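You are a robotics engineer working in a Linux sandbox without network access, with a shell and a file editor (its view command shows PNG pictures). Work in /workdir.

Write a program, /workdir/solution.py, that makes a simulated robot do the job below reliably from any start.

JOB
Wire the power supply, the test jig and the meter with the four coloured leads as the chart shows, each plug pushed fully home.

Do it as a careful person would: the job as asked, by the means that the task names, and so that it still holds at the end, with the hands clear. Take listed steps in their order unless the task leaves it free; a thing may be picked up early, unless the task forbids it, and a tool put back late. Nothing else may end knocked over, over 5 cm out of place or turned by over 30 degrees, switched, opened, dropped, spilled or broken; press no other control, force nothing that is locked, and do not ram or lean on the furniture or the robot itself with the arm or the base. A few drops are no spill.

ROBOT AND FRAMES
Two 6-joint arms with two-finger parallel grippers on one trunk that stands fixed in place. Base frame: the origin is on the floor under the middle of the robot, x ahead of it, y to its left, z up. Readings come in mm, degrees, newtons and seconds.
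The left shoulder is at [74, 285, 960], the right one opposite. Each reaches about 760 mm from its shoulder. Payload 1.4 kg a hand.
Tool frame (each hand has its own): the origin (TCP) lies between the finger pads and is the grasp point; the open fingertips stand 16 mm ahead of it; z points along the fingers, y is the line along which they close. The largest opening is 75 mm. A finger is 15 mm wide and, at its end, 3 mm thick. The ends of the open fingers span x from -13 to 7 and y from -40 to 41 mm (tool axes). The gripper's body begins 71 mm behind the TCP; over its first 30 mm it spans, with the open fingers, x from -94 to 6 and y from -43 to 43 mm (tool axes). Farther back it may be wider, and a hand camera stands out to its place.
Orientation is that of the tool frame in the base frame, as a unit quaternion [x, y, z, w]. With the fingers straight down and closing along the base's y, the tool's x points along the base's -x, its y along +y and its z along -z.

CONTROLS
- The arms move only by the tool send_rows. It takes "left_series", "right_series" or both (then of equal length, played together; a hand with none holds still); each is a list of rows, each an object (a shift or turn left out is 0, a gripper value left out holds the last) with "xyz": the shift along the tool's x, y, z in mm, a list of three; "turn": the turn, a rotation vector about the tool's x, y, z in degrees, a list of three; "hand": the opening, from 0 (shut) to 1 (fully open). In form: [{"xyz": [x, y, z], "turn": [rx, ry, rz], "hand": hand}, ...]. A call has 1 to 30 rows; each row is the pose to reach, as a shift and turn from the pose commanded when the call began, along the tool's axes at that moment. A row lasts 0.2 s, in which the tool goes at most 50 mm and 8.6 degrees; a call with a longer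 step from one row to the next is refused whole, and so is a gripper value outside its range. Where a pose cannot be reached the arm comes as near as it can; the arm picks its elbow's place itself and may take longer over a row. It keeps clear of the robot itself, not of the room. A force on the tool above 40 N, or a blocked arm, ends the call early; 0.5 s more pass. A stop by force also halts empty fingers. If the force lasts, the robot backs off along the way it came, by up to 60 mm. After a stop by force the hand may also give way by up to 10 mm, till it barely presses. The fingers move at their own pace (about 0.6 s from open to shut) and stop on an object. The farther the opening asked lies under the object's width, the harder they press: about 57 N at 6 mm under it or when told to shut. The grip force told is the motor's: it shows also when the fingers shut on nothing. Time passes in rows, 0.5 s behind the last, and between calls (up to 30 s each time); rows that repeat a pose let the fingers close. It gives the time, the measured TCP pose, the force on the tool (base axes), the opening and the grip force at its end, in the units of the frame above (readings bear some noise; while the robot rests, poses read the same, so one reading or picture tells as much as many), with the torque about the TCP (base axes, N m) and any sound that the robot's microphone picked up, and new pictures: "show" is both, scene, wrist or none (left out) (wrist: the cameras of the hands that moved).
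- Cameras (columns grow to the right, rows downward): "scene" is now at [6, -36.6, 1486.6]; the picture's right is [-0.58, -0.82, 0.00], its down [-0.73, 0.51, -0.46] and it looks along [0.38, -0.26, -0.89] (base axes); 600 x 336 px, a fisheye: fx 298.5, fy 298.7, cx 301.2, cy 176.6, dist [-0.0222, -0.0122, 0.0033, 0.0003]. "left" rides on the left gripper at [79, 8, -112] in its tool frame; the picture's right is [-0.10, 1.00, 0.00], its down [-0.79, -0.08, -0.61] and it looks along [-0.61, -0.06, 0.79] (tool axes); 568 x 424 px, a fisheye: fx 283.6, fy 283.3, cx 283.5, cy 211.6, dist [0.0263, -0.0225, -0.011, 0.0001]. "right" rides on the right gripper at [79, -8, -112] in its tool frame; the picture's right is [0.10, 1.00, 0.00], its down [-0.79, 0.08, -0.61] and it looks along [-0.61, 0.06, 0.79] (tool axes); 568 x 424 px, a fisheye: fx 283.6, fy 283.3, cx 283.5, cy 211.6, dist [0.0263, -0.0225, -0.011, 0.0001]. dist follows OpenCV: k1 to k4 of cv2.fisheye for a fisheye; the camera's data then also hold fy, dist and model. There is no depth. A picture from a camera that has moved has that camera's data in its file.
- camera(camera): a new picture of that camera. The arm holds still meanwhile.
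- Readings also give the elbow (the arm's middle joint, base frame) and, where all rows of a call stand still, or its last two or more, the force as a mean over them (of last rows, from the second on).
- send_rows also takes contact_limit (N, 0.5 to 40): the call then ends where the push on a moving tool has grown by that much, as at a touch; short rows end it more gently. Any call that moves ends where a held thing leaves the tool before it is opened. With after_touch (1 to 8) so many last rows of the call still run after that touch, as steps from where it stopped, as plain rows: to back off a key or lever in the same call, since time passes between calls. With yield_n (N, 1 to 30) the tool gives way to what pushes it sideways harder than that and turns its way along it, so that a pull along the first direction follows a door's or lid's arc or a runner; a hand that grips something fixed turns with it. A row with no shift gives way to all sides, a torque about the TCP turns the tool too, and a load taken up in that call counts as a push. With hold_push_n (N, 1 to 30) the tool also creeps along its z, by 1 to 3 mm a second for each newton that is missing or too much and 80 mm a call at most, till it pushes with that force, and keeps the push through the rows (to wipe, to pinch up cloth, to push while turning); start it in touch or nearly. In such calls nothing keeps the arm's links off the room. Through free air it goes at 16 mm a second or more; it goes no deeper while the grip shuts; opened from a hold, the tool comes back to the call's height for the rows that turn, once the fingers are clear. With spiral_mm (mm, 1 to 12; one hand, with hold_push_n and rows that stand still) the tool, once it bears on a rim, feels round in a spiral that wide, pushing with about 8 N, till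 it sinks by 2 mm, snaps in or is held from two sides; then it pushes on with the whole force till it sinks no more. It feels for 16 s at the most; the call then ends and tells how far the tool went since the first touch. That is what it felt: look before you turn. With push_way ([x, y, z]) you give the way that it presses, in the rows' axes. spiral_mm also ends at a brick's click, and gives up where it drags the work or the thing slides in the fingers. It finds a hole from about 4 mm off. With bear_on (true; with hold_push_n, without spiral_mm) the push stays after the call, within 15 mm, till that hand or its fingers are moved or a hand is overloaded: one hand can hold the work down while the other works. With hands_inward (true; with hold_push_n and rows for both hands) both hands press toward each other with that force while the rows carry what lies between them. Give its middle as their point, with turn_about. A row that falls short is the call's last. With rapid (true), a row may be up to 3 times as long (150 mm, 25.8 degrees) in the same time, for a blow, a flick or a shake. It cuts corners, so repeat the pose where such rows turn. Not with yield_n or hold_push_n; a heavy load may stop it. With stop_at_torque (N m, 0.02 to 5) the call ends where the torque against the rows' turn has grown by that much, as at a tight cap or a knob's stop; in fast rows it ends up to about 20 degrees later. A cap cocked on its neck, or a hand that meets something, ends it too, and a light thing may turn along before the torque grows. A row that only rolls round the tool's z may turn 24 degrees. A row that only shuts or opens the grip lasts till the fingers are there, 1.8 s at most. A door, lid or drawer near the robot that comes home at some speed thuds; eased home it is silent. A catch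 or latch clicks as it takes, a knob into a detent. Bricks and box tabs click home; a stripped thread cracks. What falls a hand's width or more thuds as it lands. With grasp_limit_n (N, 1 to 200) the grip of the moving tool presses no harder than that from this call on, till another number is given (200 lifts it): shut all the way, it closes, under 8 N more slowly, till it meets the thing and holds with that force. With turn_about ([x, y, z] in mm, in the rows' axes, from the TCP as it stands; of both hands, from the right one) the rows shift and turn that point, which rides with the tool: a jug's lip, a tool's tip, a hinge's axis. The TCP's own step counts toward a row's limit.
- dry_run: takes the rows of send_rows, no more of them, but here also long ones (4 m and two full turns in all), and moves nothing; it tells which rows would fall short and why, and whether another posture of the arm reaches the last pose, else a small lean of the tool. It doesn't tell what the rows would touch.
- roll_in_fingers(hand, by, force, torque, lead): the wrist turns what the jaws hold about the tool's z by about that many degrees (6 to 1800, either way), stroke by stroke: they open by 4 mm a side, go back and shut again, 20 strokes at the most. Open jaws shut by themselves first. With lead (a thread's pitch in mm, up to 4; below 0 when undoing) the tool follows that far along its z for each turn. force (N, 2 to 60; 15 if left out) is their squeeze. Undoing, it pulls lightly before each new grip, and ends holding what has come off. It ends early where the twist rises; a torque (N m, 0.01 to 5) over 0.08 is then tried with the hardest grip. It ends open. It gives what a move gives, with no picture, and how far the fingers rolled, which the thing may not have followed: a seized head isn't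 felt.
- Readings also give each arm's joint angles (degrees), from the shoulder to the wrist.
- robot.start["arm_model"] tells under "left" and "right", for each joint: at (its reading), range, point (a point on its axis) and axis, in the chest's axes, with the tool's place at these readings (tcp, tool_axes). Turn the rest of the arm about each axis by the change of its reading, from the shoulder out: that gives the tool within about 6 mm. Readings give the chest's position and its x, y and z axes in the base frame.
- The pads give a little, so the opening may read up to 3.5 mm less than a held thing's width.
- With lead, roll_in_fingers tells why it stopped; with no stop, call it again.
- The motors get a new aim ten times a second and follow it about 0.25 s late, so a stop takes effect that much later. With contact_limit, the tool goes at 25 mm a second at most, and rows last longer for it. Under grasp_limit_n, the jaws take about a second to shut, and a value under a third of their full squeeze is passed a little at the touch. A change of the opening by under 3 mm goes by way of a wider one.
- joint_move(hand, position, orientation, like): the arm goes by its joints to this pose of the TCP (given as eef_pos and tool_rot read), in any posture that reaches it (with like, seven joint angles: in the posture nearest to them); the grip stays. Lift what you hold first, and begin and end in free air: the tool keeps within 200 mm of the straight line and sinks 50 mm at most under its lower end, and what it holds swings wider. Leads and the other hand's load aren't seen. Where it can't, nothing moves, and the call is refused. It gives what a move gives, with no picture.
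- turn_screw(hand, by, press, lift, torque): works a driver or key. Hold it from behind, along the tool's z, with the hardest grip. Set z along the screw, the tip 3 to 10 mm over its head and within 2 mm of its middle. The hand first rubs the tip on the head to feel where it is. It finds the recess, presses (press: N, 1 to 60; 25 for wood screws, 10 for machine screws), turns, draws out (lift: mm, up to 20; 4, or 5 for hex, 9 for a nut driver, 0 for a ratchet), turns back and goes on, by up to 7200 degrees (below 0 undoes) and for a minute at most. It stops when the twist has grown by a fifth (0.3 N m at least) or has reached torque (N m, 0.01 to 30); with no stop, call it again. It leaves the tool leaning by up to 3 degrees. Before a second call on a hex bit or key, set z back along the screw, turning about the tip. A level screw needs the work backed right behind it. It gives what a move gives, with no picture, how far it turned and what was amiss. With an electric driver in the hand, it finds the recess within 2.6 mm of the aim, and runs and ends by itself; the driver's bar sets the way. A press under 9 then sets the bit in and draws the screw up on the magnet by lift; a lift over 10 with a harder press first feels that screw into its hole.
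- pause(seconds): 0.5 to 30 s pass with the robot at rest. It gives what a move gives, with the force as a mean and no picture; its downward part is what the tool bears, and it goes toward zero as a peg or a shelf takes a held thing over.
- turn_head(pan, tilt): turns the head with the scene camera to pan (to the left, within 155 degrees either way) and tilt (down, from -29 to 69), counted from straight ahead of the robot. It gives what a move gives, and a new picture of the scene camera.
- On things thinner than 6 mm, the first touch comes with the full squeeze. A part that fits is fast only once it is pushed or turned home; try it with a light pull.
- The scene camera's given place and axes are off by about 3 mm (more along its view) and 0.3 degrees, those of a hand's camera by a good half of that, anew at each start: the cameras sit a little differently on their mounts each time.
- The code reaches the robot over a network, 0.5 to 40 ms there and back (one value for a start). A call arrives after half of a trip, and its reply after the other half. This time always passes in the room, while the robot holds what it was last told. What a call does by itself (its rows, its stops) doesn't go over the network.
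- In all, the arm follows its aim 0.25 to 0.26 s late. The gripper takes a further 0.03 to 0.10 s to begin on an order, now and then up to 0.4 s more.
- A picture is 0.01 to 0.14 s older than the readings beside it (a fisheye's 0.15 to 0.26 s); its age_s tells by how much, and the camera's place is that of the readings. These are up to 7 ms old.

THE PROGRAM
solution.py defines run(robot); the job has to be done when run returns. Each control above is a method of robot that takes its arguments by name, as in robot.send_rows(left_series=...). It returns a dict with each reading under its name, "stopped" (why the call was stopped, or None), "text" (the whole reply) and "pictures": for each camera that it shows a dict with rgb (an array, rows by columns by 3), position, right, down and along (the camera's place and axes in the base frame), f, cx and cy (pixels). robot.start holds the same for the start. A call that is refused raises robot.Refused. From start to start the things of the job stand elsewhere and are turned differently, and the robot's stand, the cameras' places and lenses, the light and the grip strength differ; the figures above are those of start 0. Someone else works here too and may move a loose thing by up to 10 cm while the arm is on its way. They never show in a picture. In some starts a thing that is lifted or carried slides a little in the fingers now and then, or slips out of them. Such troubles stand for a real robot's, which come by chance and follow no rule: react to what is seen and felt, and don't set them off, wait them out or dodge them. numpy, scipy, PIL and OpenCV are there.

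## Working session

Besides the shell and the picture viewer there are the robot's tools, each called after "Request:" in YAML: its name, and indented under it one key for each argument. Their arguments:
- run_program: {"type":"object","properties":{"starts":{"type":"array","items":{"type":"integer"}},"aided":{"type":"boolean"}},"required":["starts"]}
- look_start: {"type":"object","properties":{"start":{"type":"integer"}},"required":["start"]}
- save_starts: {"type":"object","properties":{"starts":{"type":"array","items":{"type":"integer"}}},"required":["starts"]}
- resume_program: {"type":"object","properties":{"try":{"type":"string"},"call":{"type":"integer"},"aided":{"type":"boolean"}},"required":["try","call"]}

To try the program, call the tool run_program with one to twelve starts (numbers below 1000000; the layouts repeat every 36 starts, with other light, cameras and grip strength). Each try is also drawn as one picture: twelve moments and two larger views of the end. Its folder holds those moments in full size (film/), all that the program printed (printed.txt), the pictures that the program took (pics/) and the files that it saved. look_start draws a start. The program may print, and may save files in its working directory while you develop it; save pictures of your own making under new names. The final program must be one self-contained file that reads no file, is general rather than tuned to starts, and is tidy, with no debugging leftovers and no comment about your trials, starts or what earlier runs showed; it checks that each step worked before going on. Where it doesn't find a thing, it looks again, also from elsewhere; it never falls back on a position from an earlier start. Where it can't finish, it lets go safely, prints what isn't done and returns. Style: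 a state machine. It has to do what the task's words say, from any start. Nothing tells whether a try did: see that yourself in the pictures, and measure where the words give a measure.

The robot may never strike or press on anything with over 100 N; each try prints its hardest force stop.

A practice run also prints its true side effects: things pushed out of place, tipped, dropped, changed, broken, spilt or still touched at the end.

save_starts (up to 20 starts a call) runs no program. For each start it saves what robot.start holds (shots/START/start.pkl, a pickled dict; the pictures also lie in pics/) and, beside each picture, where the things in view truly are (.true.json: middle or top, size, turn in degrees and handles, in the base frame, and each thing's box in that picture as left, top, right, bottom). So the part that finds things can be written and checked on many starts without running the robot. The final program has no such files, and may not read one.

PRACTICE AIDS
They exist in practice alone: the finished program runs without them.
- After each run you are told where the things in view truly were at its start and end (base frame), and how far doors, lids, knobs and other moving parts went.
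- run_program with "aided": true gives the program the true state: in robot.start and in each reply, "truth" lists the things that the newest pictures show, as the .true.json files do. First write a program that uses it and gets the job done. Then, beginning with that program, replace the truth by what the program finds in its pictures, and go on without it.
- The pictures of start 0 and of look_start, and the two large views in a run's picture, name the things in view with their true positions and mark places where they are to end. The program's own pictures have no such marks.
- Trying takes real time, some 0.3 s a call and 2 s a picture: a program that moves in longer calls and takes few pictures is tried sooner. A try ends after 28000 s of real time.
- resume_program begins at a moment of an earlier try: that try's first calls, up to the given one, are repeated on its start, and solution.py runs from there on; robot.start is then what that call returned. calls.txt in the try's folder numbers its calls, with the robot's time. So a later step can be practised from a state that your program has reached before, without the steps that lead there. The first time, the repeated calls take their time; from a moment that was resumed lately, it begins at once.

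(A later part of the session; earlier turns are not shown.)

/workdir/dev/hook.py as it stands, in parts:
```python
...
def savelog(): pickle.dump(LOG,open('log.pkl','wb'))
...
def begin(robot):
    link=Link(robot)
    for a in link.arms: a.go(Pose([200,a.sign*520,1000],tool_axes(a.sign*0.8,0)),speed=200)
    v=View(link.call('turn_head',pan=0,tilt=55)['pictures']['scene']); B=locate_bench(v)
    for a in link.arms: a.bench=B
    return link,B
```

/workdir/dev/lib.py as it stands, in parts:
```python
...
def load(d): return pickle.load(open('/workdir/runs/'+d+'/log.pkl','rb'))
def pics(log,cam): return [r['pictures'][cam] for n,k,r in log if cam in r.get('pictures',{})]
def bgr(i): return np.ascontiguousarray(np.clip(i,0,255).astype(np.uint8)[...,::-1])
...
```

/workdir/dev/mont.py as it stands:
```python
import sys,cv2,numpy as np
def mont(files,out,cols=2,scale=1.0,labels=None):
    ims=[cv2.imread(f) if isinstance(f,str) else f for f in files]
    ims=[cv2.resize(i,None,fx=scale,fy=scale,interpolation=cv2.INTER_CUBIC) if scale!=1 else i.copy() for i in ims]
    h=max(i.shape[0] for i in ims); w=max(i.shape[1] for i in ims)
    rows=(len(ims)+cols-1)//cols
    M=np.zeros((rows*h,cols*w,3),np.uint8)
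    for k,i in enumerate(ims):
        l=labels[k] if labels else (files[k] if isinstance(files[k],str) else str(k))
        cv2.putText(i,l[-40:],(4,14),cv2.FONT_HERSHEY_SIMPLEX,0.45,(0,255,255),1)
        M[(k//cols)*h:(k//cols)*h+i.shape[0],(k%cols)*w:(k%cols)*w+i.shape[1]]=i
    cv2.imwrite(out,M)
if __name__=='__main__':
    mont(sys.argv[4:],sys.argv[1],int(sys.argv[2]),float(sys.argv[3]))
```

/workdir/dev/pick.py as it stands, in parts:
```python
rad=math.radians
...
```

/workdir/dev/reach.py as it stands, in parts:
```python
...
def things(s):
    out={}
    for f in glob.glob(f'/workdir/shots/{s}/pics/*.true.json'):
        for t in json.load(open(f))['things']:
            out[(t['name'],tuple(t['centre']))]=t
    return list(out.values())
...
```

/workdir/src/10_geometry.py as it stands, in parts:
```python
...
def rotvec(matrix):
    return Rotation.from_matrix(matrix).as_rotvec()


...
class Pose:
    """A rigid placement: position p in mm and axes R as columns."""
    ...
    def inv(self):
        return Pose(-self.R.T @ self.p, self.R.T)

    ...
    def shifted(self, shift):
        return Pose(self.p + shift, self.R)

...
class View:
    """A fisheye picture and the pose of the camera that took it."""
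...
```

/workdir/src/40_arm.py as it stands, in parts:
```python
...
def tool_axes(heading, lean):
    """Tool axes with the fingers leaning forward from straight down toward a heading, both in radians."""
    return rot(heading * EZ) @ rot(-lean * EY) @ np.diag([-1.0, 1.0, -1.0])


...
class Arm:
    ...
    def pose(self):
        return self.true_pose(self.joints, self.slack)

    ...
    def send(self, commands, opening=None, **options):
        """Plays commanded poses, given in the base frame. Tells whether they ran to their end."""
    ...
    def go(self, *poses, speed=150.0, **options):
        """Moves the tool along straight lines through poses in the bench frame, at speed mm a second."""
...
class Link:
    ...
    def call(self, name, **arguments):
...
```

```bash
cd /workdir && cat dev/mk.sh dev/hook.py dev/pick.py dev/e11.py dev/lib.py dev/stops.py dev/reach.py
```

```text
#!/bin/bash
cd /workdir; cat src/[0-9]*.py dev/hook.py "$@" > solution.py; python3 -m py_compile solution.py
import pickle
LOG=[]
_call=Link.call
def _logged(self,name,**kw):
    r=_call(self,name,**kw)
    d=dict(r)
    d['state']={a.side:dict(q=a.joints.copy(),pose=(a.pose.p,a.pose.R),errors=a.errors.copy(),band=a.friction.band.copy(),bias=a.friction.bias.copy(),bench=(a.bench.p,a.bench.R),mount=(a.mount.p,a.mount.R)) for a in self.arms}
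    if not LOG: LOG.append(('start',{},self.robot.start))
    LOG.append((name,kw,d)); return r
_send=Arm.send
def _send2(self,*a,**k):
    ok=_send(self,*a,**k); LOG[-1][2]['lag']=(self.side,self.lag,ok); return ok
Arm.send=_send2
Link.call=_logged
_look=Arm.look
def _look2(self,*a,**k):
    v=_look(self,*a,**k); LOG[-1][2]['view']=(v.pose.p,v.pose.R,v.located); return v
Arm.look=_look2
def note(**k): LOG[-1][2].setdefault('note',{}).update(k)
def savelog(): pickle.dump(LOG,open('log.pkl','wb'))
np.set_printoptions(precision=2,suppress=True,linewidth=200)
def begin(robot):
    link=Link(robot)
    for a in link.arms: a.go(Pose([200,a.sign*520,1000],tool_axes(a.sign*0.8,0)),speed=200)
    v=View(link.call('turn_head',pan=0,tilt=55)['pictures']['scene']); B=locate_bench(v)
    for a in link.arms: a.bench=B
    return link,B
rad=math.radians
def calib(link):
    for a in link.arms:
        for p,hd,ln in (((-150,a.sign*200,130),0,30),((-110,a.sign*130,90),0.2*a.sign,45),((-120,a.sign*190,80),-0.2*a.sign,45)):
            g=Pose(p,tool_axes(hd,rad(ln))); a.go(g); v=a.look()
def pick(L,c,P,lean=48):
    hd=heading_of(P)
    L.go(Pose(P((-40,0,60)),tool_axes(hd,rad(15))),opening=36); v=L.look()
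    s,P=min(find_plugs(v,c),key=lambda m:np.linalg.norm(m[1].p-P.p))
    P,q=fit_plug([v],c,P,spread((3,3,1),(3,3,6))); print('fit',c,round(s,2),round(q,2),P.p,np.degrees(rotvec(P.R)))
    hd=heading_of(P); P=lying(*P.p[:2],hd); M=tool_axes(hd,rad(lean))
    def at(z): return Pose(P((-BODY_LENGTH-1.5,0,z-HALF_WIDTH)),M)
    L.go(at(60),at(30)); print('at',at(30).step_to(L.pose)*[1,1,1,57,57,57]); v=L.look(); note(P=(P.p,P.R),c=c,what='pre')
    L.go(at(15),speed=20);  print('at',at(15).step_to(L.pose)*[1,1,1,57,57,57]); L.look(); note(P=(P.p,P.R),c=c,what='down')
    L.grip(0,rows=6); print(L.told('opening'),L.told('gripper_force')); L.look()
    G=L.pose.inv()@P; note(G=(G.p,G.R),c=c,what='shut')
    L.go(L.pose.shifted([0,0,40]),speed=60); L.look(); note(G=(G.p,G.R),c=c,what='up')
    return G
def run(robot):
    try:
        link,B=begin(robot); L,Rr=link.arms
        head=View(link.reply['pictures']['scene']); head.pose=B.inv()@head.told
        calib(link); c,sy='red',50; A,O=L,Rr
        Ps=sorted((p for s,p in find_plugs(head,c)[:2]),key=lambda p:abs(p.p[1]))
        O.go(O.pose.shifted([-30,0,80]),Pose((-150,O.sign*400,150),tool_axes(0,rad(30))))
        G=pick(A,c,Ps[0]); G=Pose(G.p*[1,0,1],tool_axes(0,rad(48)).T)
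        def to(x,dy=0,dz=0,pitch=0): return Pose((x,sy+dy,43+dz),rot(rad(pitch)*EY))@Pose(-PIN_TIP)@G.inv()
        def measure(sig):
            v=A.look(); P,cl,res=fit_held(v,c,v.tool@G,np.array(sig)); D=(v.tool@G).inv()@P; print('held',D(PIN_TIP),np.degrees(rotvec(D.R))[1].round(1),cl); note(G=(G.p,G.R),c=c,what='held'); return v.tool.inv()@P
        A.go(to(-100,0,0,25)); G=measure([1.5,1.5,3.]); 
        A.go(to(-26)); G=measure([.5,.5,1.5]); tip=G(PIN_TIP)
        O.go(Pose((-85,sy+O.sign*190,80),tool_axes(-O.sign*rad(62),rad(25))),opening=75)
        rng=np.random.default_rng(0); S=np.array([0,sy,43.])
        def push(F,adv=2):
            here=A.pose; goal=A.joints_for(Pose(here.p+[adv,0,0],to(0).R)); ways=np.sign(np.linalg.solve(A.jacobian(tip),np.r_[np.sign(adv),0,0,0,0,0]))
            aim=goal+A.friction.lead(ways*abs(np.sign(adv)))+A.load(F*EX,tip); cur=A.joints+A.lag
            n=3+int(np.abs(aim-cur).max()/rad(3))
            ok=A.send([A.chain.forward(cur+(aim-cur)*min(1,(k+1)/n))[0] for k in range(n+2)])
            print('   ',F,ok,A.pose(tip)-S,np.degrees(to(0).step_to(A.pose)[3:]),A.told('ft_force'),[l for l in link.reply['text'].split('\n') if not l.startswith(('left','right','chest','head','t:'))])
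            return ok
        for k,dy in enumerate((0,1.0,-1.0,0)):
            dz=1.5
            A.go(to(-14,dy,dz),speed=30,free=False); A.go(to(-2.5,dy,dz),speed=15); v=A.look(); a=v.tool(tip)-S
            A.go(to(6,a[1],a[2]),speed=10,free=False); b=A.pose(tip)-S
            print(k,a,b); O.look()
            for F in (2,4,6,8,10,12,14,16,18,20) if k in (0,3) else (3,6,9,12):
                if not push(F): break
            O.look(); push(0,0); O.look(); v=A.look(); print('  seen',v.tool(tip)-S)
            if k<3:
                for F in (-2,-4,-6,-8,-10,-12,-14,-16):
                    push(F,-2)
                    if A.pose(tip)[0]<1: break
        A.grip(30); O.look(); A.look()
        A.go(A.pose.shifted([-20,0,40]),speed=60); A.look(); O.look()
        A.go(Pose((-75,sy,120),tool_axes(0,rad(5)))); A.look()
    finally:
        savelog()
import glob,pickle,sys,time
sys.path.insert(0,'/workdir/dev')
for _f in sorted(glob.glob('/workdir/src/[0-9]*.py')): exec(compile(open(_f).read(),_f,'exec'))
from mont import mont
np.set_printoptions(precision=2,suppress=True,linewidth=200)
def load(d): return pickle.load(open('/workdir/runs/'+d+'/log.pkl','rb'))
def pics(log,cam): return [r['pictures'][cam] for n,k,r in log if cam in r.get('pictures',{})]
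def bgr(i): return np.ascontiguousarray(np.clip(i,0,255).astype(np.uint8)[...,::-1])
def views(L,side=None):
    out=[]
    for i,(n,k,r) in enumerate(L):
        if 'view' in r and (side is None or k['camera']==side):
            v=View(r['pictures'][k['camera']],Pose(*r['view'][:2])); v.located=r['view'][2]; v.state=r['state']; v.side=k['camera']; v.i=i; v.note=r.get('note',{}); v.truth=r.get('truth')
            v.mount=Pose(*r['state'][v.side]['mount']); v.tool=v.pose@v.mount.inv(); out.append(v)
            v.opening=[x for _,_,x in L[:i+1] if v.side+'_opening' in x][-1][v.side+'_opening']
            for sd in (-1,1): v.block(v.tool((FINGER+v.opening/2*EY)*[1,sd,1]))
    return out
def crop(v,c,w,h,z,marks=(),lines=(),flip=True):
    x0,y0=int(round(c[0]-w/2)),int(round(c[1]-h/2))
    A=np.array([[z,0,-x0*z+z/2-.5],[0,z,-y0*z+z/2-.5]],float)
    im=bgr(cv2.warpAffine(v.rgb,A,(int(w*z),int(h*z)),flags=cv2.INTER_CUBIC))
    T=lambda p:tuple(int(round(a*8)) for a in A@[p[0],p[1],1])
    for pts,col in marks:
        for p in np.reshape(pts,(-1,2)): cv2.circle(im,T(p),14,col,-1,cv2.LINE_AA,3)
    for pts,col in lines:
        for a,b in zip(pts[:-1],pts[1:]): cv2.line(im,T(a),T(b),col,1,cv2.LINE_AA,3)
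    return im[::-1,::-1].copy() if flip else im
def grid_img(v,frame,a,b,ra,rb,res,step=10,gamma=1.0):
    """plane through frame.p with axes a (right), b (up) in frame coordinates"""
    A=frame.R@a; Bv=frame.R@b
    o=frame.p+A*ra[0]+Bv*rb[1]; size=(int((ra[1]-ra[0])/res),int((rb[1]-rb[0])/res))
    im=v.flatten(v.rgb,o,A*res,-Bv*res,size)[0]; im=bgr(255*(im/255)**gamma)
    for x in range(int(math.ceil(ra[0]/step))*step,int(ra[1]),step):
        cv2.putText(im,str(x),(int((x-ra[0])/res)-8,size[1]-4),0,0.35,(0,0,255),1)
        for y in range(int(math.ceil(rb[0]/step))*step,int(rb[1]),step):
            cv2.circle(im,(int(round((x-ra[0])/res)),int(round((rb[1]-y)/res))),1,(0,255,0) if x==0 or y==0 else (0,0,255),-1)
    for y in range(int(math.ceil(rb[0]/step))*step,int(rb[1]),step): cv2.putText(im,str(y),(0,int((rb[1]-y)/res)+4),0,0.35,(0,0,255),1)
    return im
def plug_crop(v,c,P,w=100,h=70,z=4,maps=False):
    pts,tg,ow=outline(P.inv()(v.pose.p))
    u=v
    if maps:
        import copy; u=copy.copy(v); u.rgb=np.repeat(colour_maps(v)[c][...,None],3,2)*170+30
    return crop(u,v.project(P(BODY_CENTRE)),w,h,z,[(v.project(P(pts)),(0,255,0)),(v.project(P(PIN_TIP)),(255,0,255))])
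exec(open('/workdir/dev/lib.py').read())
L=load(sys.argv[1])
for i,(n,k,r) in enumerate(L):
    if n in('send_rows','joint_move'):
        ex=[l[:170] for l in r['text'].split('\n') if not l.startswith(('left_','right_','chest','head','t:','left joints','right joints','stops so'))]
        if ex:
            sd='left' if 'left_series' in k else 'right'
            print(i,sd,np.round(r['state'][sd]['pose'][0]),ex)
exec(open('/workdir/dev/lib.py').read())
import json
def things(s):
    out={}
    for f in glob.glob(f'/workdir/shots/{s}/pics/*.true.json'):
        for t in json.load(open(f))['things']:
            out[(t['name'],tuple(t['centre']))]=t
    return list(out.values())
def margin(ch,P):
    az=math.atan2(P.p[1]-ch.points[0][1],P.p[0]-ch.points[0][0])
    q=np.radians([0,40,80,40,90,0.]); q[0]=az*ch.axes[0][2]
    q=ch.inverse(P,q); q=ch.inverse(P,q)
    e=np.linalg.norm(ch.forward(q)[0].step_to(P)*[1,1,1,200,200,200])
    m=np.degrees(np.minimum(q-ch.limits[:,0],ch.limits[:,1]-q))
    return (-99 if e>1 else m.min()),int(m.argmin()),q
if __name__=='__main__':
    st=pickle.load(open('shots/0/start.pkl','rb')); C={s:Chain(st,s) for s in('left','right')}
    for lean in (45,):
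      for hd in (-40,-20,0,20,40):
        print('lean',lean,'heading',hd,' y=',list(range(-200,601,50)))
        for x in (260,300,340,380,420,460,500):
            row=[margin(C['left'],Pose((x,y,755),tool_axes(math.radians(hd),math.radians(lean)))) for y in range(-200,601,50)]
            print(x,' '.join('%3d:%d'%(m,j) if m>-99 else '  -  ' for m,j,q in row))
    for y in range(-250,501,50):
        m,j,q=margin(C['left'],Pose((525,y,791),tool_axes(0,math.radians(45)))); print(y,round(m),np.degrees(q).round())
```

View /workdir/start0/pics/000_scene.png

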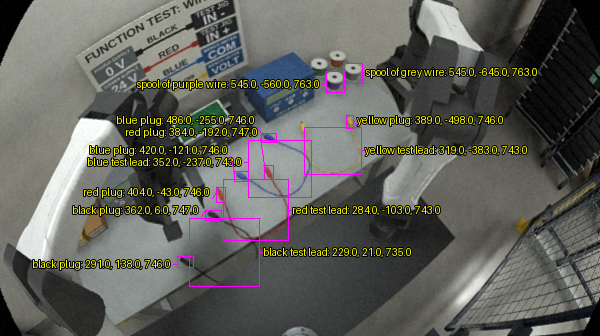

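```bash
cd /workdir && ls runs shots v | head -150; cat dev/t_find.py; cat runs/017_start1/printed.txt | cut -c1-200 | head -40; cat shots/3/pics/000_scene.true.json | head -c 2500
```

```text
runs:
002_start1
004_start0
005_start1
005_start2
005_start3
005_start4
005_start5
005_start6
006_start1
007_start1
007_start5
008_start1
009_start1
010_start1
011_start1
012_start1
013_start1
014_start1
015_start1
016_start1
017_start1

shots:
0
1
10
11
12
13
14
15
16
17
18
19
2
20
21
22
23
24
25
26
27
28
29
3
30
31
32
33
34
35
4
5
6
7
8
9

v:
a.png
b.png
fix.pkl
exec(open('/workdir/dev/lib.py').read())
exec(open('/workdir/dev/reach.py').read().split("def margin")[0].split("import json")[1].join(["import json",""]))
ims=[]
for s in range(1,7):
    L=load(f'005_start{s}'); 
    for pic in pics(L,'scene')[1:]:
        v=View(pic); B=locate_bench(v)
        if B is None: continue
        v.pose=B.inv()@v.told
        T=[t for t in things(s) if t['name'].endswith('plug')]
        t0=time.time(); out=[]
        for c in ('black','red','blue','yellow'):
            for sc,P in find_plugs(v,c):
                w=B(P(-15.5*EX)); tt=[t for t in T if t['name'].startswith(c)]
                t=min(tt,key=lambda t:np.hypot(*(np.array(t['centre'])-w)[:2])) if tt else None
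                d=np.array(t['centre'])-w if t else np.full(3,99)
                if np.hypot(*d[:2])<20: out.append('%s %.2f (%d,%d,%d°)'%(c[:3],sc,d[0],d[1],(math.degrees(heading_of(P))-t['yaw']-90+180)%360-180))
                else: out.append('%s %.2f FALSE(%d,%d)'%(c[:3],sc,*P.p[:2]))
        print(s,'%.1fs'%(time.time()-t0),'; '.join(out)); break
fit red 0.79 1.0 [-141.3    63.94    5.88] [ 0.08 -0.99  6.14]
at [-0.92  0.79 -1.32  0.55  0.26 -0.02]
at [-0.56  1.1   0.34 -0.13 -0.12  0.03]
11.8 50.9
held [16.    2.82 -0.94] -0.3 [0.18 0.22 0.15 0.19]
held [16.   -0.35 -0.38] 0.4 [0.1  0.12 0.15 0.21]
0 [-2.75  0.32  2.96] [ 2.6  -0.44  0.33]
    2 True [ 3.21 -0.68  0.13] [ 0.17  0.8  -0.28] [-10.1, 3.7, 2.1] []
    4 True [ 4.51 -0.67  0.83] [ 0.11  0.67 -0.18] [-11.8, 4.5, 2.6] []
    6 True [ 5.46 -0.31  0.92] [ 0.03  0.56 -0.11] [-12.2, 3.6, 1.4] []
    8 True [ 8.93 -0.47  1.31] [-0.25  0.08  0.11] [-12.2, 3.8, 2.1] []
    10 True [11.19 -0.98  1.78] [ 0.05  0.01 -0.1 ] [-16.6, 3.4, 3.1] []
    12 True [12.79 -0.27  2.  ] [ 0.11 -0.03 -0.04] [-21.9, 7.7, 2.0] []
    14 True [16.76  0.25  1.98] [-0.18 -0.17  0.17] [-20.6, 4.9, 0.1] ['heard: snap']
    16 True [18.02 -0.07  2.48] [ 0.02 -0.24  0.01] [-25.9, 6.2, 3.1] []
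    18 True [18.59  0.3   2.86] [ 0.22 -0.03  0.01] [-29.5, 7.4, 1.7] []
    20 True [19.12  0.45  3.  ] [0.29 0.   0.01] [-32.3, 7.5, 2.6] []
    0 True [15.92  1.61  1.35] [ 0.71  0.57 -0.31] [-3.9, 1.0, 1.8] []
  seen [13.82 -0.6  -0.07]
    -2 True [12.69 -1.45  0.54] [ 0.07 -0.08 -0.28] [7.6, -4.0, -3.1] []
    -4 True [12.23 -1.95  0.26] [-0.13 -0.33 -0.12] [12.0, -3.5, -3.3] []
    -6 True [11.43 -1.98 -0.35] [-0.18 -0.33 -0.01] [11.2, -2.0, -3.3] []
    -8 True [10.16 -1.94 -0.54] [-0.48 -0.59  0.35] [15.5, -3.5, -4.0] []
    -10 True [ 8.47 -2.15 -1.76] [-0.32 -0.37  0.21] [14.9, -2.1, -3.6] []
    -12 True [ 6.47 -2.22 -2.11] [-0.05 -0.47  0.44] [14.9, -0.6, -2.2] []
    -14 True [-58.55   2.87 -41.93] [ 5.51 11.07 -4.03] [-0.3, 1.9, 2.7] ['heard: pop']
1 [-1.9   0.66  2.25] [ 2.26 -0.4  -0.36]
    3 True [ 3.66 -0.32  0.15] [ 0.03  0.44 -0.26] [-8.2, 4.9, 3.2] []
    6 True [ 5.41 -0.28  0.55] [-0.1   0.34 -0.19] [-10.8, 3.2, 2.4] []
    9 True [9.67 0.14 1.01] [-0.47 -0.13  0.11] [-15.0, 3.7, 0.6] []
    12 True [12.09  0.46  1.05] [-0.23 -0.38  0.12] [-20.7, 6.3, 1.6] []
    0 True [10.03  0.38 -0.05] [-0.02 -0.02 -0.2 ] [-3.8, 2.5, 1.6] []
  seen [ 9.52 -0.35 -0.2 ]
    -2 True [ 8.25 -1.57  0.05] [-0.34 -0.49 -0.23] [8.9, -5.6, -3.4] []
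    -4 True [ 7.46 -1.94 -0.12] [-0.64 -0.54  0.13] [10.4, -2.5, -3.5] []
    -6 True [ 3.67 -2.6  -1.  ] [ 0.25 -0.42  0.3 ] [8.3, -2.4, -2.7] []
    -8 True [-33.54   0.49 -25.71] [ 3.45  6.23 -1.93] [3.4, -2.5, -0.7] []
2 [-2.84  0.04  0.46] [ 2.78 -0.17 -0.44]
    3 True [3.64 0.07 0.06] [ 0.4   0.29 -0.15] [-7.3, 3.0, 2.8] []
    6 True [ 5.27 -0.07  0.37] [ 0.14  0.08 -0.13] [-11.2, 3.1, 1.6] []
{"time_s": 0.0, "things": [{"name": "black test lead", "centre": [368.0, 188.0, 744.0], "corners": [[449.0, 107.0, 746.0], [462.0, 256.0, 746.0], [336.0, 253.0, 742.0], [318.0, 140.0, 745.0]], "top_z": 746.0, "box": [137, 169, 190, 231]}, {"name": "black plug", "centre": [486.0, 254.0, 746.0], "size": [13.0, 13.0, 52.0], "yaw": -95.0, "tilt": 90, "foot_top_z": [740.0, 753.0]}, {"name": "black plug", "centre": [473.0, 105.0, 746.0], "size": [13.0, 13.0, 52.0], "yaw": -95.0, "tilt": 90, "foot_top_z": [740.0, 753.0]}, {"name": "red test lead", "centre": [324.0, 72.0, 743.0], "corners": [[295.0, 9.0, 742.0], [426.0, 18.0, 746.0], [394.0, 164.0, 746.0], [277.0, 130.0, 742.0]], "top_z": 746.0, "box": [167, 159, 232, 228]}, {"name": "red plug", "centre": [417.0, 169.0, 746.0], "size": [13.0, 13.0, 52.0], "yaw": -78.0, "tilt": 90, "foot_top_z": [740.0, 753.0], "box": [158, 182, 168, 194]}, {"name": "red plug", "centre": [449.0, 23.0, 746.0], "size": [13.0, 13.0, 52.0], "yaw": -78.0, "tilt": 90, "foot_top_z": [740.0, 753.0], "box": [197, 147, 209, 161]}, {"name": "blue test lead", "centre": [340.0, -121.0, 743.0], "corners": [[318.0, -190.0, 742.0], [442.0, -174.0, 746.0], [408.0, -28.0, 746.0], [288.0, -73.0, 742.0]], "top_z": 746.0, "box": [225, 123, 292, 185]}, {"name": "blue plug", "centre": [431.0, -23.0, 746.0], "size": [13.0, 13.0, 52.0], "yaw": -77.0, "tilt": 90, "foot_top_z":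 [740.0, 753.0], "box": [214, 145, 225, 157]}, {"name": "blue plug", "centre": [466.0, -169.0, 746.0], "size": [13.0, 13.0, 52.0], "yaw": -77.0, "tilt": 90, "foot_top_z": [740.0, 753.0], "box": [252, 112, 266, 124]}, {"name": "yellow test lead", "centre": [296.0, -306.0, 743.0], "corners": [[278.0, -374.0, 742.0], [401.0, -353.0, 746.0], [359.0, -209.0, 746.0], [244.0, -257.0, 742.0]], "top_z": 746.0, "box": [289, 107, 356, 165]}, {"name": "yellow plug", "centre": [382.0, -202.0, 746.0], "size": [13.0, 13.0, 52.0], "yaw": -74.0, "tilt": 90, "foot_top_z": [740.0, 753.0], "box": [277, 129, 291, 139]}, {"name": "yellow plug", "centre": [424.0, -346.0, 746.0], "size": [13.0, 13.0, 52.0], "yaw": -74.0, "tilt": 90, "foot_top_z": [740.0, 753.0], "box": [312, 97, 326, 108]}]}
```

```bash
cd /workdir && python3 - <<'E'
exec(open('dev/lib.py').read())
L=load('017_start1'); p=pics(L,'scene')[1]; v=View(p)
cv2.imwrite('v/a.png',cv2.resize(bgr(v.rgb),None,fx=2,fy=2,interpolation=cv2.INTER_CUBIC))
E
python3 dev/reach.py
python3 - <<'E'
import sys; sys.argv=['x']
exec(open('/workdir/dev/reach.py').read().split("if __name__")[0])
for s in range(36):
    T=things(s); out=[]
    for c in ('black','red','blue','yellow'):
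        pl=sorted({(round(t['centre'][0]),round(t['centre'][1]),round(t['yaw']+90)) for t in T if t['name']==c+' plug'},key=lambda a:-a[1])
        out.append(c[:3]+' '+' '.join('%d,%d/%d'%a for a in pl))
    j=[t for t in T if 'jig' in t['name']]
    print(s,'|'.join(out),[ (round(t['centre'][0]),round(t['centre'][1])) for t in j][:1])
E
```

```text
lean 45 heading -40  y= [-200, -150, -100, -50, 0, 50, 100, 150, 200, 250, 300, 350, 400, 450, 500, 550, 600]
260  65:4  66:2  52:2  40:2  28:2  18:2   9:2   1:2  -3:2  -3:2   2:2  11:2  23:2  18:5  10:5   5:5   1:5
300  64:1  69:4  56:2  44:2  33:2  24:2  15:2   9:2   5:2   5:2   9:2  17:2  27:2  28:5  19:5  13:5   8:5
340  61:1  69:1  61:2  50:2  39:2  30:2  23:2  17:2  14:2  14:2  18:2  24:2  33:2  36:5  27:5  20:5  15:5
380  58:1  66:1  68:2  56:2  46:2  38:2  31:2  26:2  24:2  24:2  27:2  32:2  40:2  43:5  34:5  27:5  21:5
420  53:1  62:1  68:1  64:2  54:2  46:2  40:2  36:2  33:2  33:2  36:2  41:2  47:4  44:4  40:5  33:5  27:5
460  47:1  57:1  64:1  69:1  63:2  56:2  50:2  46:2  43:2  44:2  46:2  50:2  48:4  45:4  44:4  38:5  32:5
500  31:2  51:1  59:1  65:1  69:1  66:2  60:2  56:2  54:2  54:2  56:4  52:4  49:4  46:4  45:4  42:5  35:3
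lean 45 heading -20  y= [-200, -150, -100, -50, 0, 50, 100, 150, 200, 250, 300, 350, 400, 450, 500, 550, 600]
260  52:4  52:4  53:4  47:2  34:2  23:2  12:2   3:2  -4:2  -8:2  -6:2   0:2  10:2  21:2  33:2  32:5  27:5
300  54:4  55:4  56:4  50:2  38:2  27:2  18:2   9:2   3:2   0:2   1:2   6:2  15:2  25:2  36:2  41:5  36:5
340  56:4  58:4  59:4  55:2  43:2  33:2  24:2  17:2  12:2   9:2  10:2  14:2  21:2  30:2  41:2  45:4  43:5
380  53:1  60:4  62:4  61:2  50:2  40:2  32:2  25:2  21:2  19:2  19:2  23:2  29:2  37:2  47:2  46:4  45:4
420  48:1  59:1  65:4  67:4  57:2  48:2  40:2  34:2  30:2  28:2  29:2  32:2  37:2  45:2  50:4  48:4  46:4
460  39:2  54:1  62:1  68:1  65:2  56:2  49:2  43:2  40:2  38:2  39:2  41:2  46:2  53:2  52:4  49:4  47:4
500   -    47:1  57:1  64:1  69:1  66:2  59:2  53:2  50:2  49:2  49:2  52:2  56:2  57:4  53:4  51:4  49:4
lean 45 heading 0  y= [-200, -150, -100, -50, 0, 50, 100, 150, 200, 250, 300, 350, 400, 450, 500, 550, 600]
260  44:4  44:4  45:4  45:4  45:2  33:2  21:2  10:2   0:2  -7:2  -9:2  -7:2   0:2  10:2  21:2  33:2  45:2
300  45:4  45:4  46:4  47:4  48:2  36:2  25:2  15:2   7:2   1:2   0:2   1:2   6:2  15:2  25:2  36:2  48:2
340  46:4  47:4  48:4  49:4  51:4  41:2  30:2  21:2  14:2   9:2   8:2   9:2  14:2  21:2  30:2  41:2  51:4
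380  37:2  49:4  50:4  51:4  54:4  46:2  37:2  29:2  22:2  18:2  17:2  18:2  22:2  29:2  37:2  46:2  54:4
420   -    50:4  52:4  54:4  56:4  54:2  44:2  37:2  31:2  28:2  27:2  28:2  31:2  37:2  44:2  54:2  56:4
460   -    46:1  54:4  56:4  58:4  61:4  53:2  46:2  41:2  37:2  36:2  37:2  41:2  46:2  53:2  61:4  58:4
500   -    23:2  51:1  58:4  60:4  63:4  62:2  56:2  51:2  48:2  47:2  48:2  51:2  56:2  62:2  63:4  60:4
lean 45 heading 20  y= [-200, -150, -100, -50, 0, 50, 100, 150, 200, 250, 300, 350, 400, 450, 500, 550, 600]
260   -    19:5  21:5  24:5  27:5  32:5  34:2  21:2  10:2   0:2  -6:2  -8:2  -4:2   3:2  12:2  23:2  34:2
300   -    25:5  28:5  31:5  36:5  41:5  36:2  25:2  15:2   7:2   1:2   0:2   3:2   9:2  18:2  27:2  38:2
340   -    28:3  34:5  38:5  43:5  45:4  41:2  30:2  21:2  14:2  10:2   9:2  12:2  17:2  24:2  33:2  43:2
380   -    26:3  40:5  44:4  45:4  46:4  47:2  37:2  29:2  23:2  19:2  19:2  21:2  25:2  32:2  40:2  50:2
420   -     -    44:4  45:4  46:4  48:4  50:4  45:2  37:2  32:2  29:2  28:2  30:2  34:2  40:2  48:2  57:2
460   -     -    42:3  46:4  47:4  49:4  52:4  53:2  46:2  41:2  39:2  38:2  40:2  43:2  49:2  56:2  65:2
500   -     -    15:2  47:4  49:4  51:4  53:4  57:4  56:2  52:2  49:2  49:2  50:2  53:2  59:2  66:2  69:1
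lean 45 heading 40  y= [-200, -150, -100, -50, 0, 50, 100, 150, 200, 250, 300, 350, 400, 450, 500, 550, 600]
260   -     -    -3:5  -1:5   1:5   5:5  10:5  18:5  23:2  11:2   2:2  -3:2  -3:2   1:2   9:2  18:2  28:2
300   -     -     1:5   4:5   8:5  13:5  19:5  28:5  27:2  17:2   9:2   5:2   5:2   9:2  15:2  24:2  33:2
340   -     -     7:5  10:5  15:5  20:5  27:5  36:5  33:2  24:2  18:2  14:2  14:2  17:2  23:2  30:2  39:2
380   -     -     2:3  16:5  21:5  27:5  34:5  43:5  40:2  32:2  27:2  24:2  24:2  26:2  31:2  38:2  46:2
420   -     -     -    22:5  27:5  33:5  40:5  44:4  47:4  41:2  36:2  33:2  33:2  36:2  40:2  46:2  54:2
460   -     -     -    20:3  32:5  38:5  44:4  45:4  48:4  50:2  46:2  44:2  43:2  46:2  50:2  56:2  63:2
500   -     -     -     -    35:3  42:5  45:4  46:4  49:4  52:4  56:4  54:2  54:2  56:2  60:2  66:2  69:1
-250 -99 [ 55.  87.  11.  51. 125.  45.]
-200 -99 [ 53.  85.  16.  48. 124.  43.]
-150 -99 [ 50.  82.  21.  44. 123.  40.]
-100 48 [ 47.  67.  50.  28. 121.  37.]
-50 59 [ 43.  57.  71.  16. 119.  33.]
0 62 [ 38.  50.  85.   7. 116.  29.]
50 65 [ 33.  44.  96.  -1. 113.  25.]
100 69 [ 28.  40. 105.  -7. 109.  20.]
150 63 [ 22.  37. 112. -11. 105.  16.]
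200 58 [ 15.  34. 117. -15. 100.  11.]
250 55 [  8.  33. 120. -17.  95.   5.]
300 54 [ -0.  32. 121. -18.  90.   0.]
350 55 [ -8.  33. 120. -17.  85.  -5.]
400 58 [-15.  34. 117. -15.  80. -11.]
450 63 [-22.  37. 112. -12.  75. -16.]
500 69 [-28.  40. 105.  -7.  71. -20.]
0 bla 291,138/28 362,6/28|red 404,-43/-6 384,-192/-8|blu 420,-121/25 486,-255/26|yel 452,-362/-25 389,-498/-25 []
1 bla 482,265/-21 428,125/-21|red 384,62/6 406,-85/8|blu 440,-17/-17 390,-159/-18|yel 444,-234/-31 366,-362/-31 []
2 bla 331,275/7 352,127/8|red 427,168/10 452,20/10|blu 371,-10/29 444,-141/29|yel 345,-195/-1 342,-345/-1 []
3 bla 486,254/-5 473,105/-5|red 417,169/12 449,23/12|blu 431,-23/13 466,-169/13|yel 382,-202/16 424,-346/16 []
4 bla 433,277/-14 397,131/-14|red 418,-28/12 448,-175/12|blu 381,-128/11 411,-275/11|yel 465,-337/-19 417,-479/-19 []
5 bla 468,413/-7 449,265/-7|red 348,71/28 413,-60/27|blu 446,-3/-15 395,-150/-9|yel 401,-213/-5 388,-363/-5 []
6 bla 430,303/-31 353,174/-31|red 416,30/8 435,-119/7|blu 368,-74/-16 330,-220/-14|yel 417,-227/-18 370,-369/-18 []
7 bla 346,435/28 417,303/28|red 335,211/12 365,63/15|blu 377,117/-27 312,-19/-26|yel 435,-189/-33 353,-315/-33 []
8 bla 378,369/23 438,231/23|red 417,73/-14 380,-73/-14|blu 456,-43/-10 429,-191/-5|yel 418,-135/21 470,-276/20 []
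9 bla 494,393/-13 461,246/-13|red 411,193/3 418,43/3|blu 485,24/-33 404,-103/-33|yel 473,-212/-20 422,-353/-20 []
10 bla 425,326/16 467,182/18|red 387,245/23 450,108/23|blu 343,115/25 406,-21/25|yel 464,-207/-35 378,-330/-35 []
11 bla 445,383/15 483,238/15|red 465,168/4 476,18/4|blu 468,67/-33 386,-59/-33|yel 419,-136/-34 335,-260/-34 []
12 bla 393,475/3 410,327/-2|red 409,265/-11 356,126/-19|blu 428,35/-13 394,-111/-13|yel 300,-199/27 368,-333/27 []
13 bla 409,279/-23 351,141/-23|red 435,-22/9 458,-171/9|blu 464,-100/-11 427,-245/-15|yel 425,-343/20 477,-484/20 []
14 bla 476,264/-19 428,122/-19|red 439,73/4 446,-77/1|blu 466,12/-31 388,-118/-28|yel 458,-176/-36 369,-297/-36 []
15 bla 404,200/5 416,51/5|red 338,126/12 354,-21/7|blu 346,14/-8 325,-131/-9|yel 344,-190/7 364,-339/7 []
16 bla 403,249/-24 342,112/-24|red 457,177/11 486,30/11|blu 440,76/4 449,-74/3|yel 444,-221/-12 413,-368/-12 []
17 bla 337,263/36 409,137/38|red 445,188/-19 368,36/-23|blu 476,-44/-32 397,-172/-32|yel 444,-252/-27 376,-386/-27 []
18 bla 313,313/18 358,169/18|red 388,106/-32 308,-21/-32|blu 425,-100/-32 340,-233/-36|yel 353,-167/21 389,-322/13 []
19 bla 434,369/-25 372,233/-25|red 373,162/28 443,29/28|blu 435,-27/4 436,-178/-1|yel 412,-229/-22 373,-364/-25 []
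20 bla 468,239/-31 391,110/-31|red 476,184/-8 455,35/-8|blu 381,-46/19 429,-188/19|yel 353,-99/-21 300,-240/-21 []
21 bla 312,251/3 319,101/3|red 473,214/-19 424,72/-19|blu 467,30/-13 433,-116/-13|yel 408,-222/-24 348,-360/-24 []
22 bla 443,339/-32 363,213/-32|red 440,67/-8 418,-83/-8|blu 461,-35/2 476,-185/7|yel 431,-232/-37 339,-349/-39 []
23 bla 454,399/9 476,250/9|red 481,66/-8 460,-83/-8|blu 483,-19/-9 460,-167/-9|yel 435,-244/-16 392,-388/-16 []
24 bla 333,348/10 360,201/10|red 485,257/-13 451,110/-13|blu 421,52/6 437,-97/6|yel 332,-71/-14 296,-217/-13 []
25 bla 390,239/33 467,110/31|red 470,178/-13 430,30/-16|blu 469,-32/-2 463,-182/-2|yel 479,-248/-6 464,-397/-6 []
26 bla 307,288/17 352,144/17|red 484,54/-19 436,-88/-19|blu 424,-33/-10 397,-181/-10|yel 338,-121/0 331,-270/-3 []
27 bla 421,363/-12 389,217/-12|red 400,75/-21 345,-65/-21|blu 405,-17/17 450,-160/18|yel 377,-221/38 469,-340/38 []
28 bla 360,515/14 397,370/14|red 411,260/-26 345,125/-26|blu 421,70/-21 367,-69/-21|yel 343,-18/22 401,-156/23 []
29 bla 434,309/-8 414,161/-8|red 379,256/0 378,106/0|blu 427,23/-16 386,-122/-16|yel 374,-195/27 441,-329/27 []
30 bla 321,246/21 377,106/22|red 451,183/-24 390,46/-24|blu 467,-40/3 475,-190/3|yel 416,-251/1 419,-401/1 []
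31 bla 441,302/9 466,154/10|red 425,238/9 445,90/8|blu 408,35/-5 395,-114/-5|yel 396,-209/18 442,-352/18 []
32 bla 471,303/-19 422,162/-19|red 476,110/-10 450,-38/-10|blu 428,0/-1 424,-150/-2|yel 475,-240/2 479,-390/2 []
33 bla 470,457/-9 448,308/-9|red 479,244/-9 456,95/-9|blu 420,36/-10 393,-112/-10|yel 421,-182/5 434,-332/5 []
34 bla 367,253/-5 350,104/-7|red 407,157/-15 355,18/-11|blu 407,67/-8 387,-82/-7|yel 467,-125/-24 405,-261/-24 []
35 bla 464,234/-31 387,104/-29|red 459,189/-4 450,39/-3|blu 451,-50/-38 358,-170/-39|yel 417,-108/2 421,-258/2 []
```

View /workdir/v/a.png

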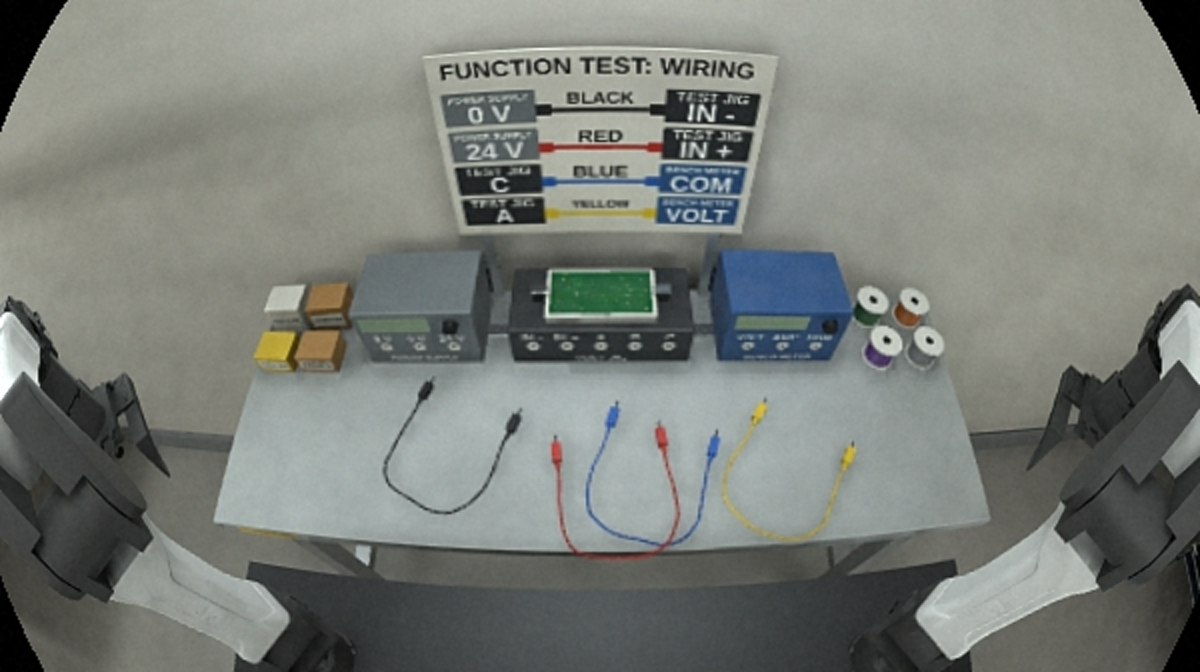

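```bash
cd /workdir && cat > dev/e12.py <<'E'
def run(robot):
    try:
        link,B=begin(robot); A=link.arms[0]
        def rows(poses):
            out=[]
            for g in poses:
                l=A.command.inv()@g; out.append({"xyz":l.p.tolist(),"turn":np.degrees(rotvec(l.R)).tolist()})
            return out
        for x,y,h in ((400,100,0),(300,0,0),(280,280,0),(300,-100,-60),(300,100,60),(260,0,0),(350,50,100)):
            ps=[Pose((x,y,850),tool_axes(rad(h),rad(15))),Pose((x,y,755),tool_axes(rad(h),rad(48)))]
            r=robot.dry_run(left_series=rows(ps)); print(x,y,h,{k:v for k,v in r.items()})
        g=Pose((330,300,900),tool_axes(0,rad(20)))
        r=link.call('joint_move',hand='left',position=g.p.tolist(),orientation=Rotation.from_matrix(g.R).as_quat().tolist())
        print(r['text']); A.command=g; print(np.degrees(A.lag))
        A.send([g,g]); print(np.degrees(A.lag))
        r=link.call('joint_move',hand='left',position=g.p.tolist(),orientation=Rotation.from_matrix(g.R).as_quat().tolist()); print(np.degrees(A.lag), r['t'])
        A.go(A.pose.shifted([30,30,30]));print(np.degrees(A.lag),np.degrees(A.friction.bias)); A.go(A.pose.shifted([-30,-30,-30]));print(np.degrees(A.lag),np.degrees(A.friction.bias))
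        print(np.degrees(A.chain.limits))
    finally:
        savelog()
E
dev/mk.sh dev/pick.py dev/e12.py
python3 - <<'E'
import pickle,numpy as np
for s in range(0,36):
    st=pickle.load(open(f'/workdir/shots/{s}/start.pkl','rb')); print(s,st['left_eef_pos'],st['right_eef_pos'],st['chest position'],end=' | ' if s%2==0 else '\n')
E
```

```text
0 [269.3, 29.0, 1001.7] [216.4, -506.0, 997.0] [0.1, 0.1, 960.1] | 1 [304.2, 145.5, 1000.4] [256.4, -90.8, 998.7] [-0.0, 0.1, 960.0]
2 [256.0, 94.7, 999.6] [243.6, -117.9, 1030.9] [0.0, -0.2, 960.1] | 3 [260.2, 85.3, 999.7] [307.7, -128.4, 998.5] [0.2, -0.0, 960.0]
4 [271.1, 35.2, 1001.1] [294.4, -264.9, 998.1] [0.0, 0.1, 960.0] | 5 [260.9, 84.3, 999.1] [308.1, -123.8, 998.5] [0.2, 0.0, 960.0]
6 [257.7, 81.5, 1000.8] [282.4, -176.2, 1023.6] [-0.0, -0.1, 959.9] | 7 [292.4, 160.3, 1022.0] [261.8, -76.3, 998.3] [-0.1, 0.1, 960.0]
8 [294.7, 152.8, 998.9] [307.8, -124.4, 998.9] [0.0, 0.1, 960.0] | 9 [294.7, 151.0, 998.7] [294.1, -153.3, 998.3] [0.0, 0.1, 960.1]
10 [295.2, 151.7, 998.5] [266.0, -61.7, 999.0] [0.1, 0.1, 960.1] | 11 [304.7, 129.6, 1000.2] [309.0, -126.5, 998.8] [0.1, -0.0, 960.0]
12 [288.1, 171.3, 997.8] [258.9, -85.4, 999.3] [-0.2, 0.1, 960.1] | 13 [271.6, 13.7, 1001.4] [328.3, -219.2, 998.6] [-0.2, 0.1, 959.9]
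14 [259.0, 85.0, 1000.8] [261.9, -462.1, 994.5] [0.1, -0.1, 960.0] | 15 [269.5, 45.1, 1001.0] [285.6, -170.4, 998.5] [-0.0, 0.0, 960.0]
16 [262.6, 459.3, 997.3] [245.6, -120.4, 1028.3] [0.1, -0.0, 959.7] | 17 [263.2, 462.6, 1000.3] [292.9, -157.3, 998.7] [-0.2, -0.1, 960.0]
18 [266.4, 46.8, 1000.6] [295.5, -153.2, 998.2] [-0.1, 0.1, 960.1] | 19 [304.2, 131.3, 1000.0] [255.9, -94.8, 997.5] [0.1, 0.1, 960.1]
20 [261.0, 87.1, 999.4] [294.5, -153.7, 997.8] [-0.0, 0.2, 960.0] | 21 [309.4, 118.6, 1000.1] [303.1, -138.5, 998.1] [0.2, 0.1, 959.9]
22 [255.8, 94.9, 1000.4] [261.4, -461.5, 994.9] [0.0, 0.0, 959.9] | 23 [306.9, 123.9, 1000.6] [257.5, -89.5, 998.6] [0.1, 0.1, 960.0]
24 [280.0, 179.1, 999.0] [259.6, -86.3, 998.5] [-0.1, 0.0, 959.9] | 25 [302.9, 136.0, 1000.6] [307.1, -127.3, 998.4] [0.1, -0.1, 960.0]
26 [307.2, 124.8, 999.2] [305.4, -125.5, 999.2] [0.1, -0.0, 960.0] | 27 [299.4, 143.8, 999.3] [262.6, -461.0, 996.1] [0.0, -0.0, 959.9]
28 [315.4, 237.4, 998.4] [269.3, -28.0, 999.5] [-0.1, 0.1, 960.1] | 29 [324.7, 228.2, 998.5] [266.4, -45.2, 999.1] [-0.1, 0.1, 960.2]
30 [296.3, 152.7, 1001.0] [308.6, -128.6, 998.5] [-0.0, -0.0, 959.9] | 31 [297.7, 147.9, 999.9] [310.3, -122.4, 998.6] [-0.1, 0.1, 960.0]
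32 [258.5, 83.6, 1021.5] [323.8, -226.2, 998.3] [-0.0, -0.1, 959.9] | 33 [300.2, 143.5, 998.5] [280.5, -435.5, 994.7] [0.0, 0.0, 960.0]
34 [260.8, 83.9, 999.6] [253.5, -93.2, 999.3] [0.1, -0.1, 960.1] | 35 [311.5, 118.8, 999.1] [301.7, -139.5, 998.8] [-0.1, 0.2, 960.2]
```

Request:
run_program:
  starts: [1]
  aided: true

```text
start 1: the program ran to its end; ended at 19 s after 15 calls; force stops 0; side effects: none; picture: runs/018_start1/film.png
truly, at the start (base frame, mm): black test lead middle [351.0, 235.0, 743.0]; black plug middle [482.0, 265.0, 746.0], turned -111.0 degrees; black plug middle [428.0, 125.0, 746.0], turned -111.0 degrees; red test lead middle [284.0, -26.0, 744.0]; red plug middle [384.0, 62.0, 746.0], turned -84.0 degrees; red plug middle [406.0, -85.0, 746.0], turned -82.0 degrees; blue test lead middle [309.0, -54.0, 743.0]; blue plug middle [440.0, -17.0, 746.0], turned -107.0 degrees; blue plug middle [390.0, -159.0, 746.0], turned -108.0 degrees; yellow test lead middle [310.0, -240.0, 743.0]; yellow plug middle [444.0, -234.0, 746.0], turned -121.0 degrees; yellow plug middle [366.0, -362.0, 746.0], turned -121.0 degrees
truly, at the end (base frame, mm): black test lead middle [351.0, 235.0, 743.0]; black plug middle [482.0, 265.0, 746.0], turned -111.0 degrees; black plug middle [428.0, 125.0, 746.0], turned -111.0 degrees; red test lead middle [284.0, -26.0, 744.0]; red plug middle [384.0, 62.0, 746.0], turned -84.0 degrees; red plug middle [406.0, -85.0, 746.0], turned -82.0 degrees; blue test lead middle [309.0, -54.0, 743.0]; blue plug middle [440.0, -17.0, 746.0], turned -107.0 degrees; blue plug middle [390.0, -159.0, 746.0], turned -108.0 degrees; yellow test lead middle [310.0, -240.0, 743.0]; yellow plug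 middle [444.0, -234.0, 746.0], turned -121.0 degrees; yellow plug middle [366.0, -362.0, 746.0], turned -121.0 degrees; carton of crimps middle [545.0, 460.0, 760.0], turned -91.0 degrees; carton of cable ties middle [545.0, 545.0, 760.0], turned -93.0 degrees; carton of ferrules middle [630.0, 460.0, 770.0], turned -87.0 degrees; carton of test clips middle [630.0, 545.0, 770.0], turned -89.0 degrees
, [253.0, -102.0, 742.0]], 'top_z': 746.0}, {'name': 'blue plug', 'centre': [440.0, -17.0, 746.0], 'size': [13.0, 13.0, 52.0], 'yaw': -107.0, 'tilt': 90, 'foot_top_z': [740.0, 753.0]}, {'name': 'blue plug', 'centre': [390.0, -159.0, 746.0], 'size': [13.0, 13.0, 52.0], 'yaw': -108.0, 'tilt': 90, 'foot_top_z': [740.0, 753.0]}, {'name': 'yellow test lead', 'centre': [310.0, -240.0, 743.0], 'corners': [[345.0, -350.0, 746.0], [423.0, -221.0, 746.0], [310.0, -169.0, 742.0], [247.0, -274.0, 742.0]], 'top_z': 746.0}, {'name': 'yellow plug', 'centre': [444.0, -234.0, 746.0], 'size': [13.0, 13.0, 52.0], 'yaw': -121.0, 'tilt': 90, 'foot_top_z': [740.0, 753.0]}, {'name': 'yellow plug', 'centre': [366.0, -362.0, 746.0], 'size': [13.0, 13.0, 52.0], 'yaw': -121.0, 'tilt': 90, 'foot_top_z': [740.0, 753.0]}, {'name': 'spool of grey wire', 'centre': [545.0, -545.0, 763.0], 'size': [58.0, 58.0, 46.0], 'yaw': -90.0, 'tilt': 0, 'foot_top_z': [740.0, 786.0]}, {'name': 'spool of purple wire', 'centre': [545.0, -460.0, 763.0], 'size': [58.0, 58.0, 46.0], 'yaw': -90.0, 'tilt': 0, 'foot_top_z': [740.0, 786.0]}, {'name': 'carton of cable ties', 'centre': [545.0, 545.0, 760.0], 'size': [70.0, 55.0, 40.0], 'yaw': -93.0, 'tilt': 0, 'foot_top_z': [740.0, 780.0]}, {'name': 'carton of crimps', 'centre': [545.0, 460.0, 760.0], 'size': [70.0, 55.0, 40.0], 'yaw': -91.0, 'tilt': 0, 'foot_top_z': [740.0, 780.0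]}], 'pictures': {}}
t: 12.8
left_eef_pos: [323.1, 300.5, 898.2]
left_tool_rot: [0.01, 0.989, -0.003, 0.15]
left_ft_force: [5.4, 1.2, 0.2]
left_ft_torque: [-0.02, 0.13, -0.14]
left_opening: 74.9
left_gripper_force: 0.0
left_joint angles: [-0.3, -5.4, 0.0, 128.2, 39.9, 89.5, -1.4]
left_elbow: [55.0, 299.9, 1223.0]
right_eef_pos: [199.3, -518.5, 997.8]
right_tool_rot: [0.388, 0.922, 0.006, -0.009]
right_ft_force: [-1.5, 5.6, -3.4]
right_ft_torque: [-0.11, 0.05, -0.08]
right_opening: 74.9
right_gripper_force: 0.1
right_joint angles: [-55.8, 7.7, 0.0, 92.5, 81.0, 90.0, -10.2]
right_elbow: [91.0, -346.2, 1221.9]
chest position: [-0.0, 0.1, 960.0]
chest axes: [[1.0, 0.0, 0.0], [0.0, 1.0, 0.0], [0.0, 0.0, 1.0]]
head pan, tilt: [0.0, 55.1]
[ 0.26 -1.08  0.93 -2.61  0.59  1.33]
[ 0.02 -0.98  0.79 -0.81  0.5   0.86]
[ 0.02 -0.98  0.79 -0.81  0.5   0.86] 14.4
[-0.66  0.99 -1.51  1.14 -0.99 -0.91] [-0.24 -0.3  -0.53  0.17 -0.24 -0.04]
[ 0.14 -1.3   1.07 -0.9   0.66  0.46] [-0.23 -0.13 -0.12  0.09 -0.13 -0.25]
[[-148.  173.]
 [ -88.  118.]
 [   2.  175.]
 [ -88.   88.]
 [   2.  178.]
 [-118.  118.]]
```

```bash
cd /workdir && grep -a -E "^(400|300|280|260|350) " runs/018_start1/printed.txt | sed "s/'truth'.*//" | cut -c1-700
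```

```text
400 100 0 {'stopped': None, 'text': 'every row is in reach', 'every row is in reach': '', 
300 0 0 {'stopped': None, 'text': "left hand would fall short: row 2 (row 2: the arm would meet the robot's body; short by 53.0 mm and 19.0 degrees; another posture of the arm reaches the last pose)", 'left hand would fall short': "row 2 (row 2: the arm would meet the robot's body; short by 53.0 mm and 19.0 degrees; another posture of the arm reaches the last pose)", 
280 280 0 {'stopped': None, 'text': "left hand would fall short: row 2 (row 2: the arm would meet the robot's body; short by 56.0 mm and 20.0 degrees; no clear posture reaches the last pose from here; it does with the tool turned by [-20.0, 0.0, -22.0] degrees about the base axes)", 'left hand would fall short': "row 2 (row 2: the arm would meet the robot's body; short by 56.0 mm and 20.0 degrees; no clear posture reaches the last pose from here; it does with the tool turned by [-20.0, 0.0, -22.0] degrees about the base axes)", 
300 -100 -60 {'stopped': None, 'text': 'every row is in reach', 'every row is in reach': '', 
300 100 60 {'stopped': None, 'text': 'left hand would fall short: row 2 (row 2: joint 6 at its end (1 is at the shoulder); short by 21.0 mm and 8.0 degrees; no clear posture reaches the last pose from here; it does with the tool turned by [-5.0, -9.0, -11.0] degrees about the base axes)', 'left hand would fall short': 'row 2 (row 2: joint 6 at its end (1 is at the shoulder); short by 21.0 mm and 8.0 degrees; no clear posture reaches the last pose from here; it does with the tool turned by [-5.0, -9.0, -11.0] degrees about the base axes)', 
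260 0 0 {'stopped': None, 'text': "left hand would fall short: row 2 (row 2: the arm would meet the robot's body; short by 56.0 mm and 20.0 degrees; another posture of the arm reaches the last pose)", 'left hand would fall short': "row 2 (row 2: the arm would meet the robot's body; short by 56.0 mm and 20.0 degrees; another posture of the arm reaches the last pose)", 
350 50 100 {'stopped': None, 'text': 'left hand would fall short: row 1, 2 (row 1: joint 6 at its end (1 is at the shoulder); short by 106.0 mm and 12.0 degrees; no clear posture reaches the last pose from here)', 'left hand would fall short': 'row 1, 2 (row 1: joint 6 at its end (1 is at the shoulder); short by 106.0 mm and 12.0 degrees; no clear posture reaches the last pose from here)', 
```

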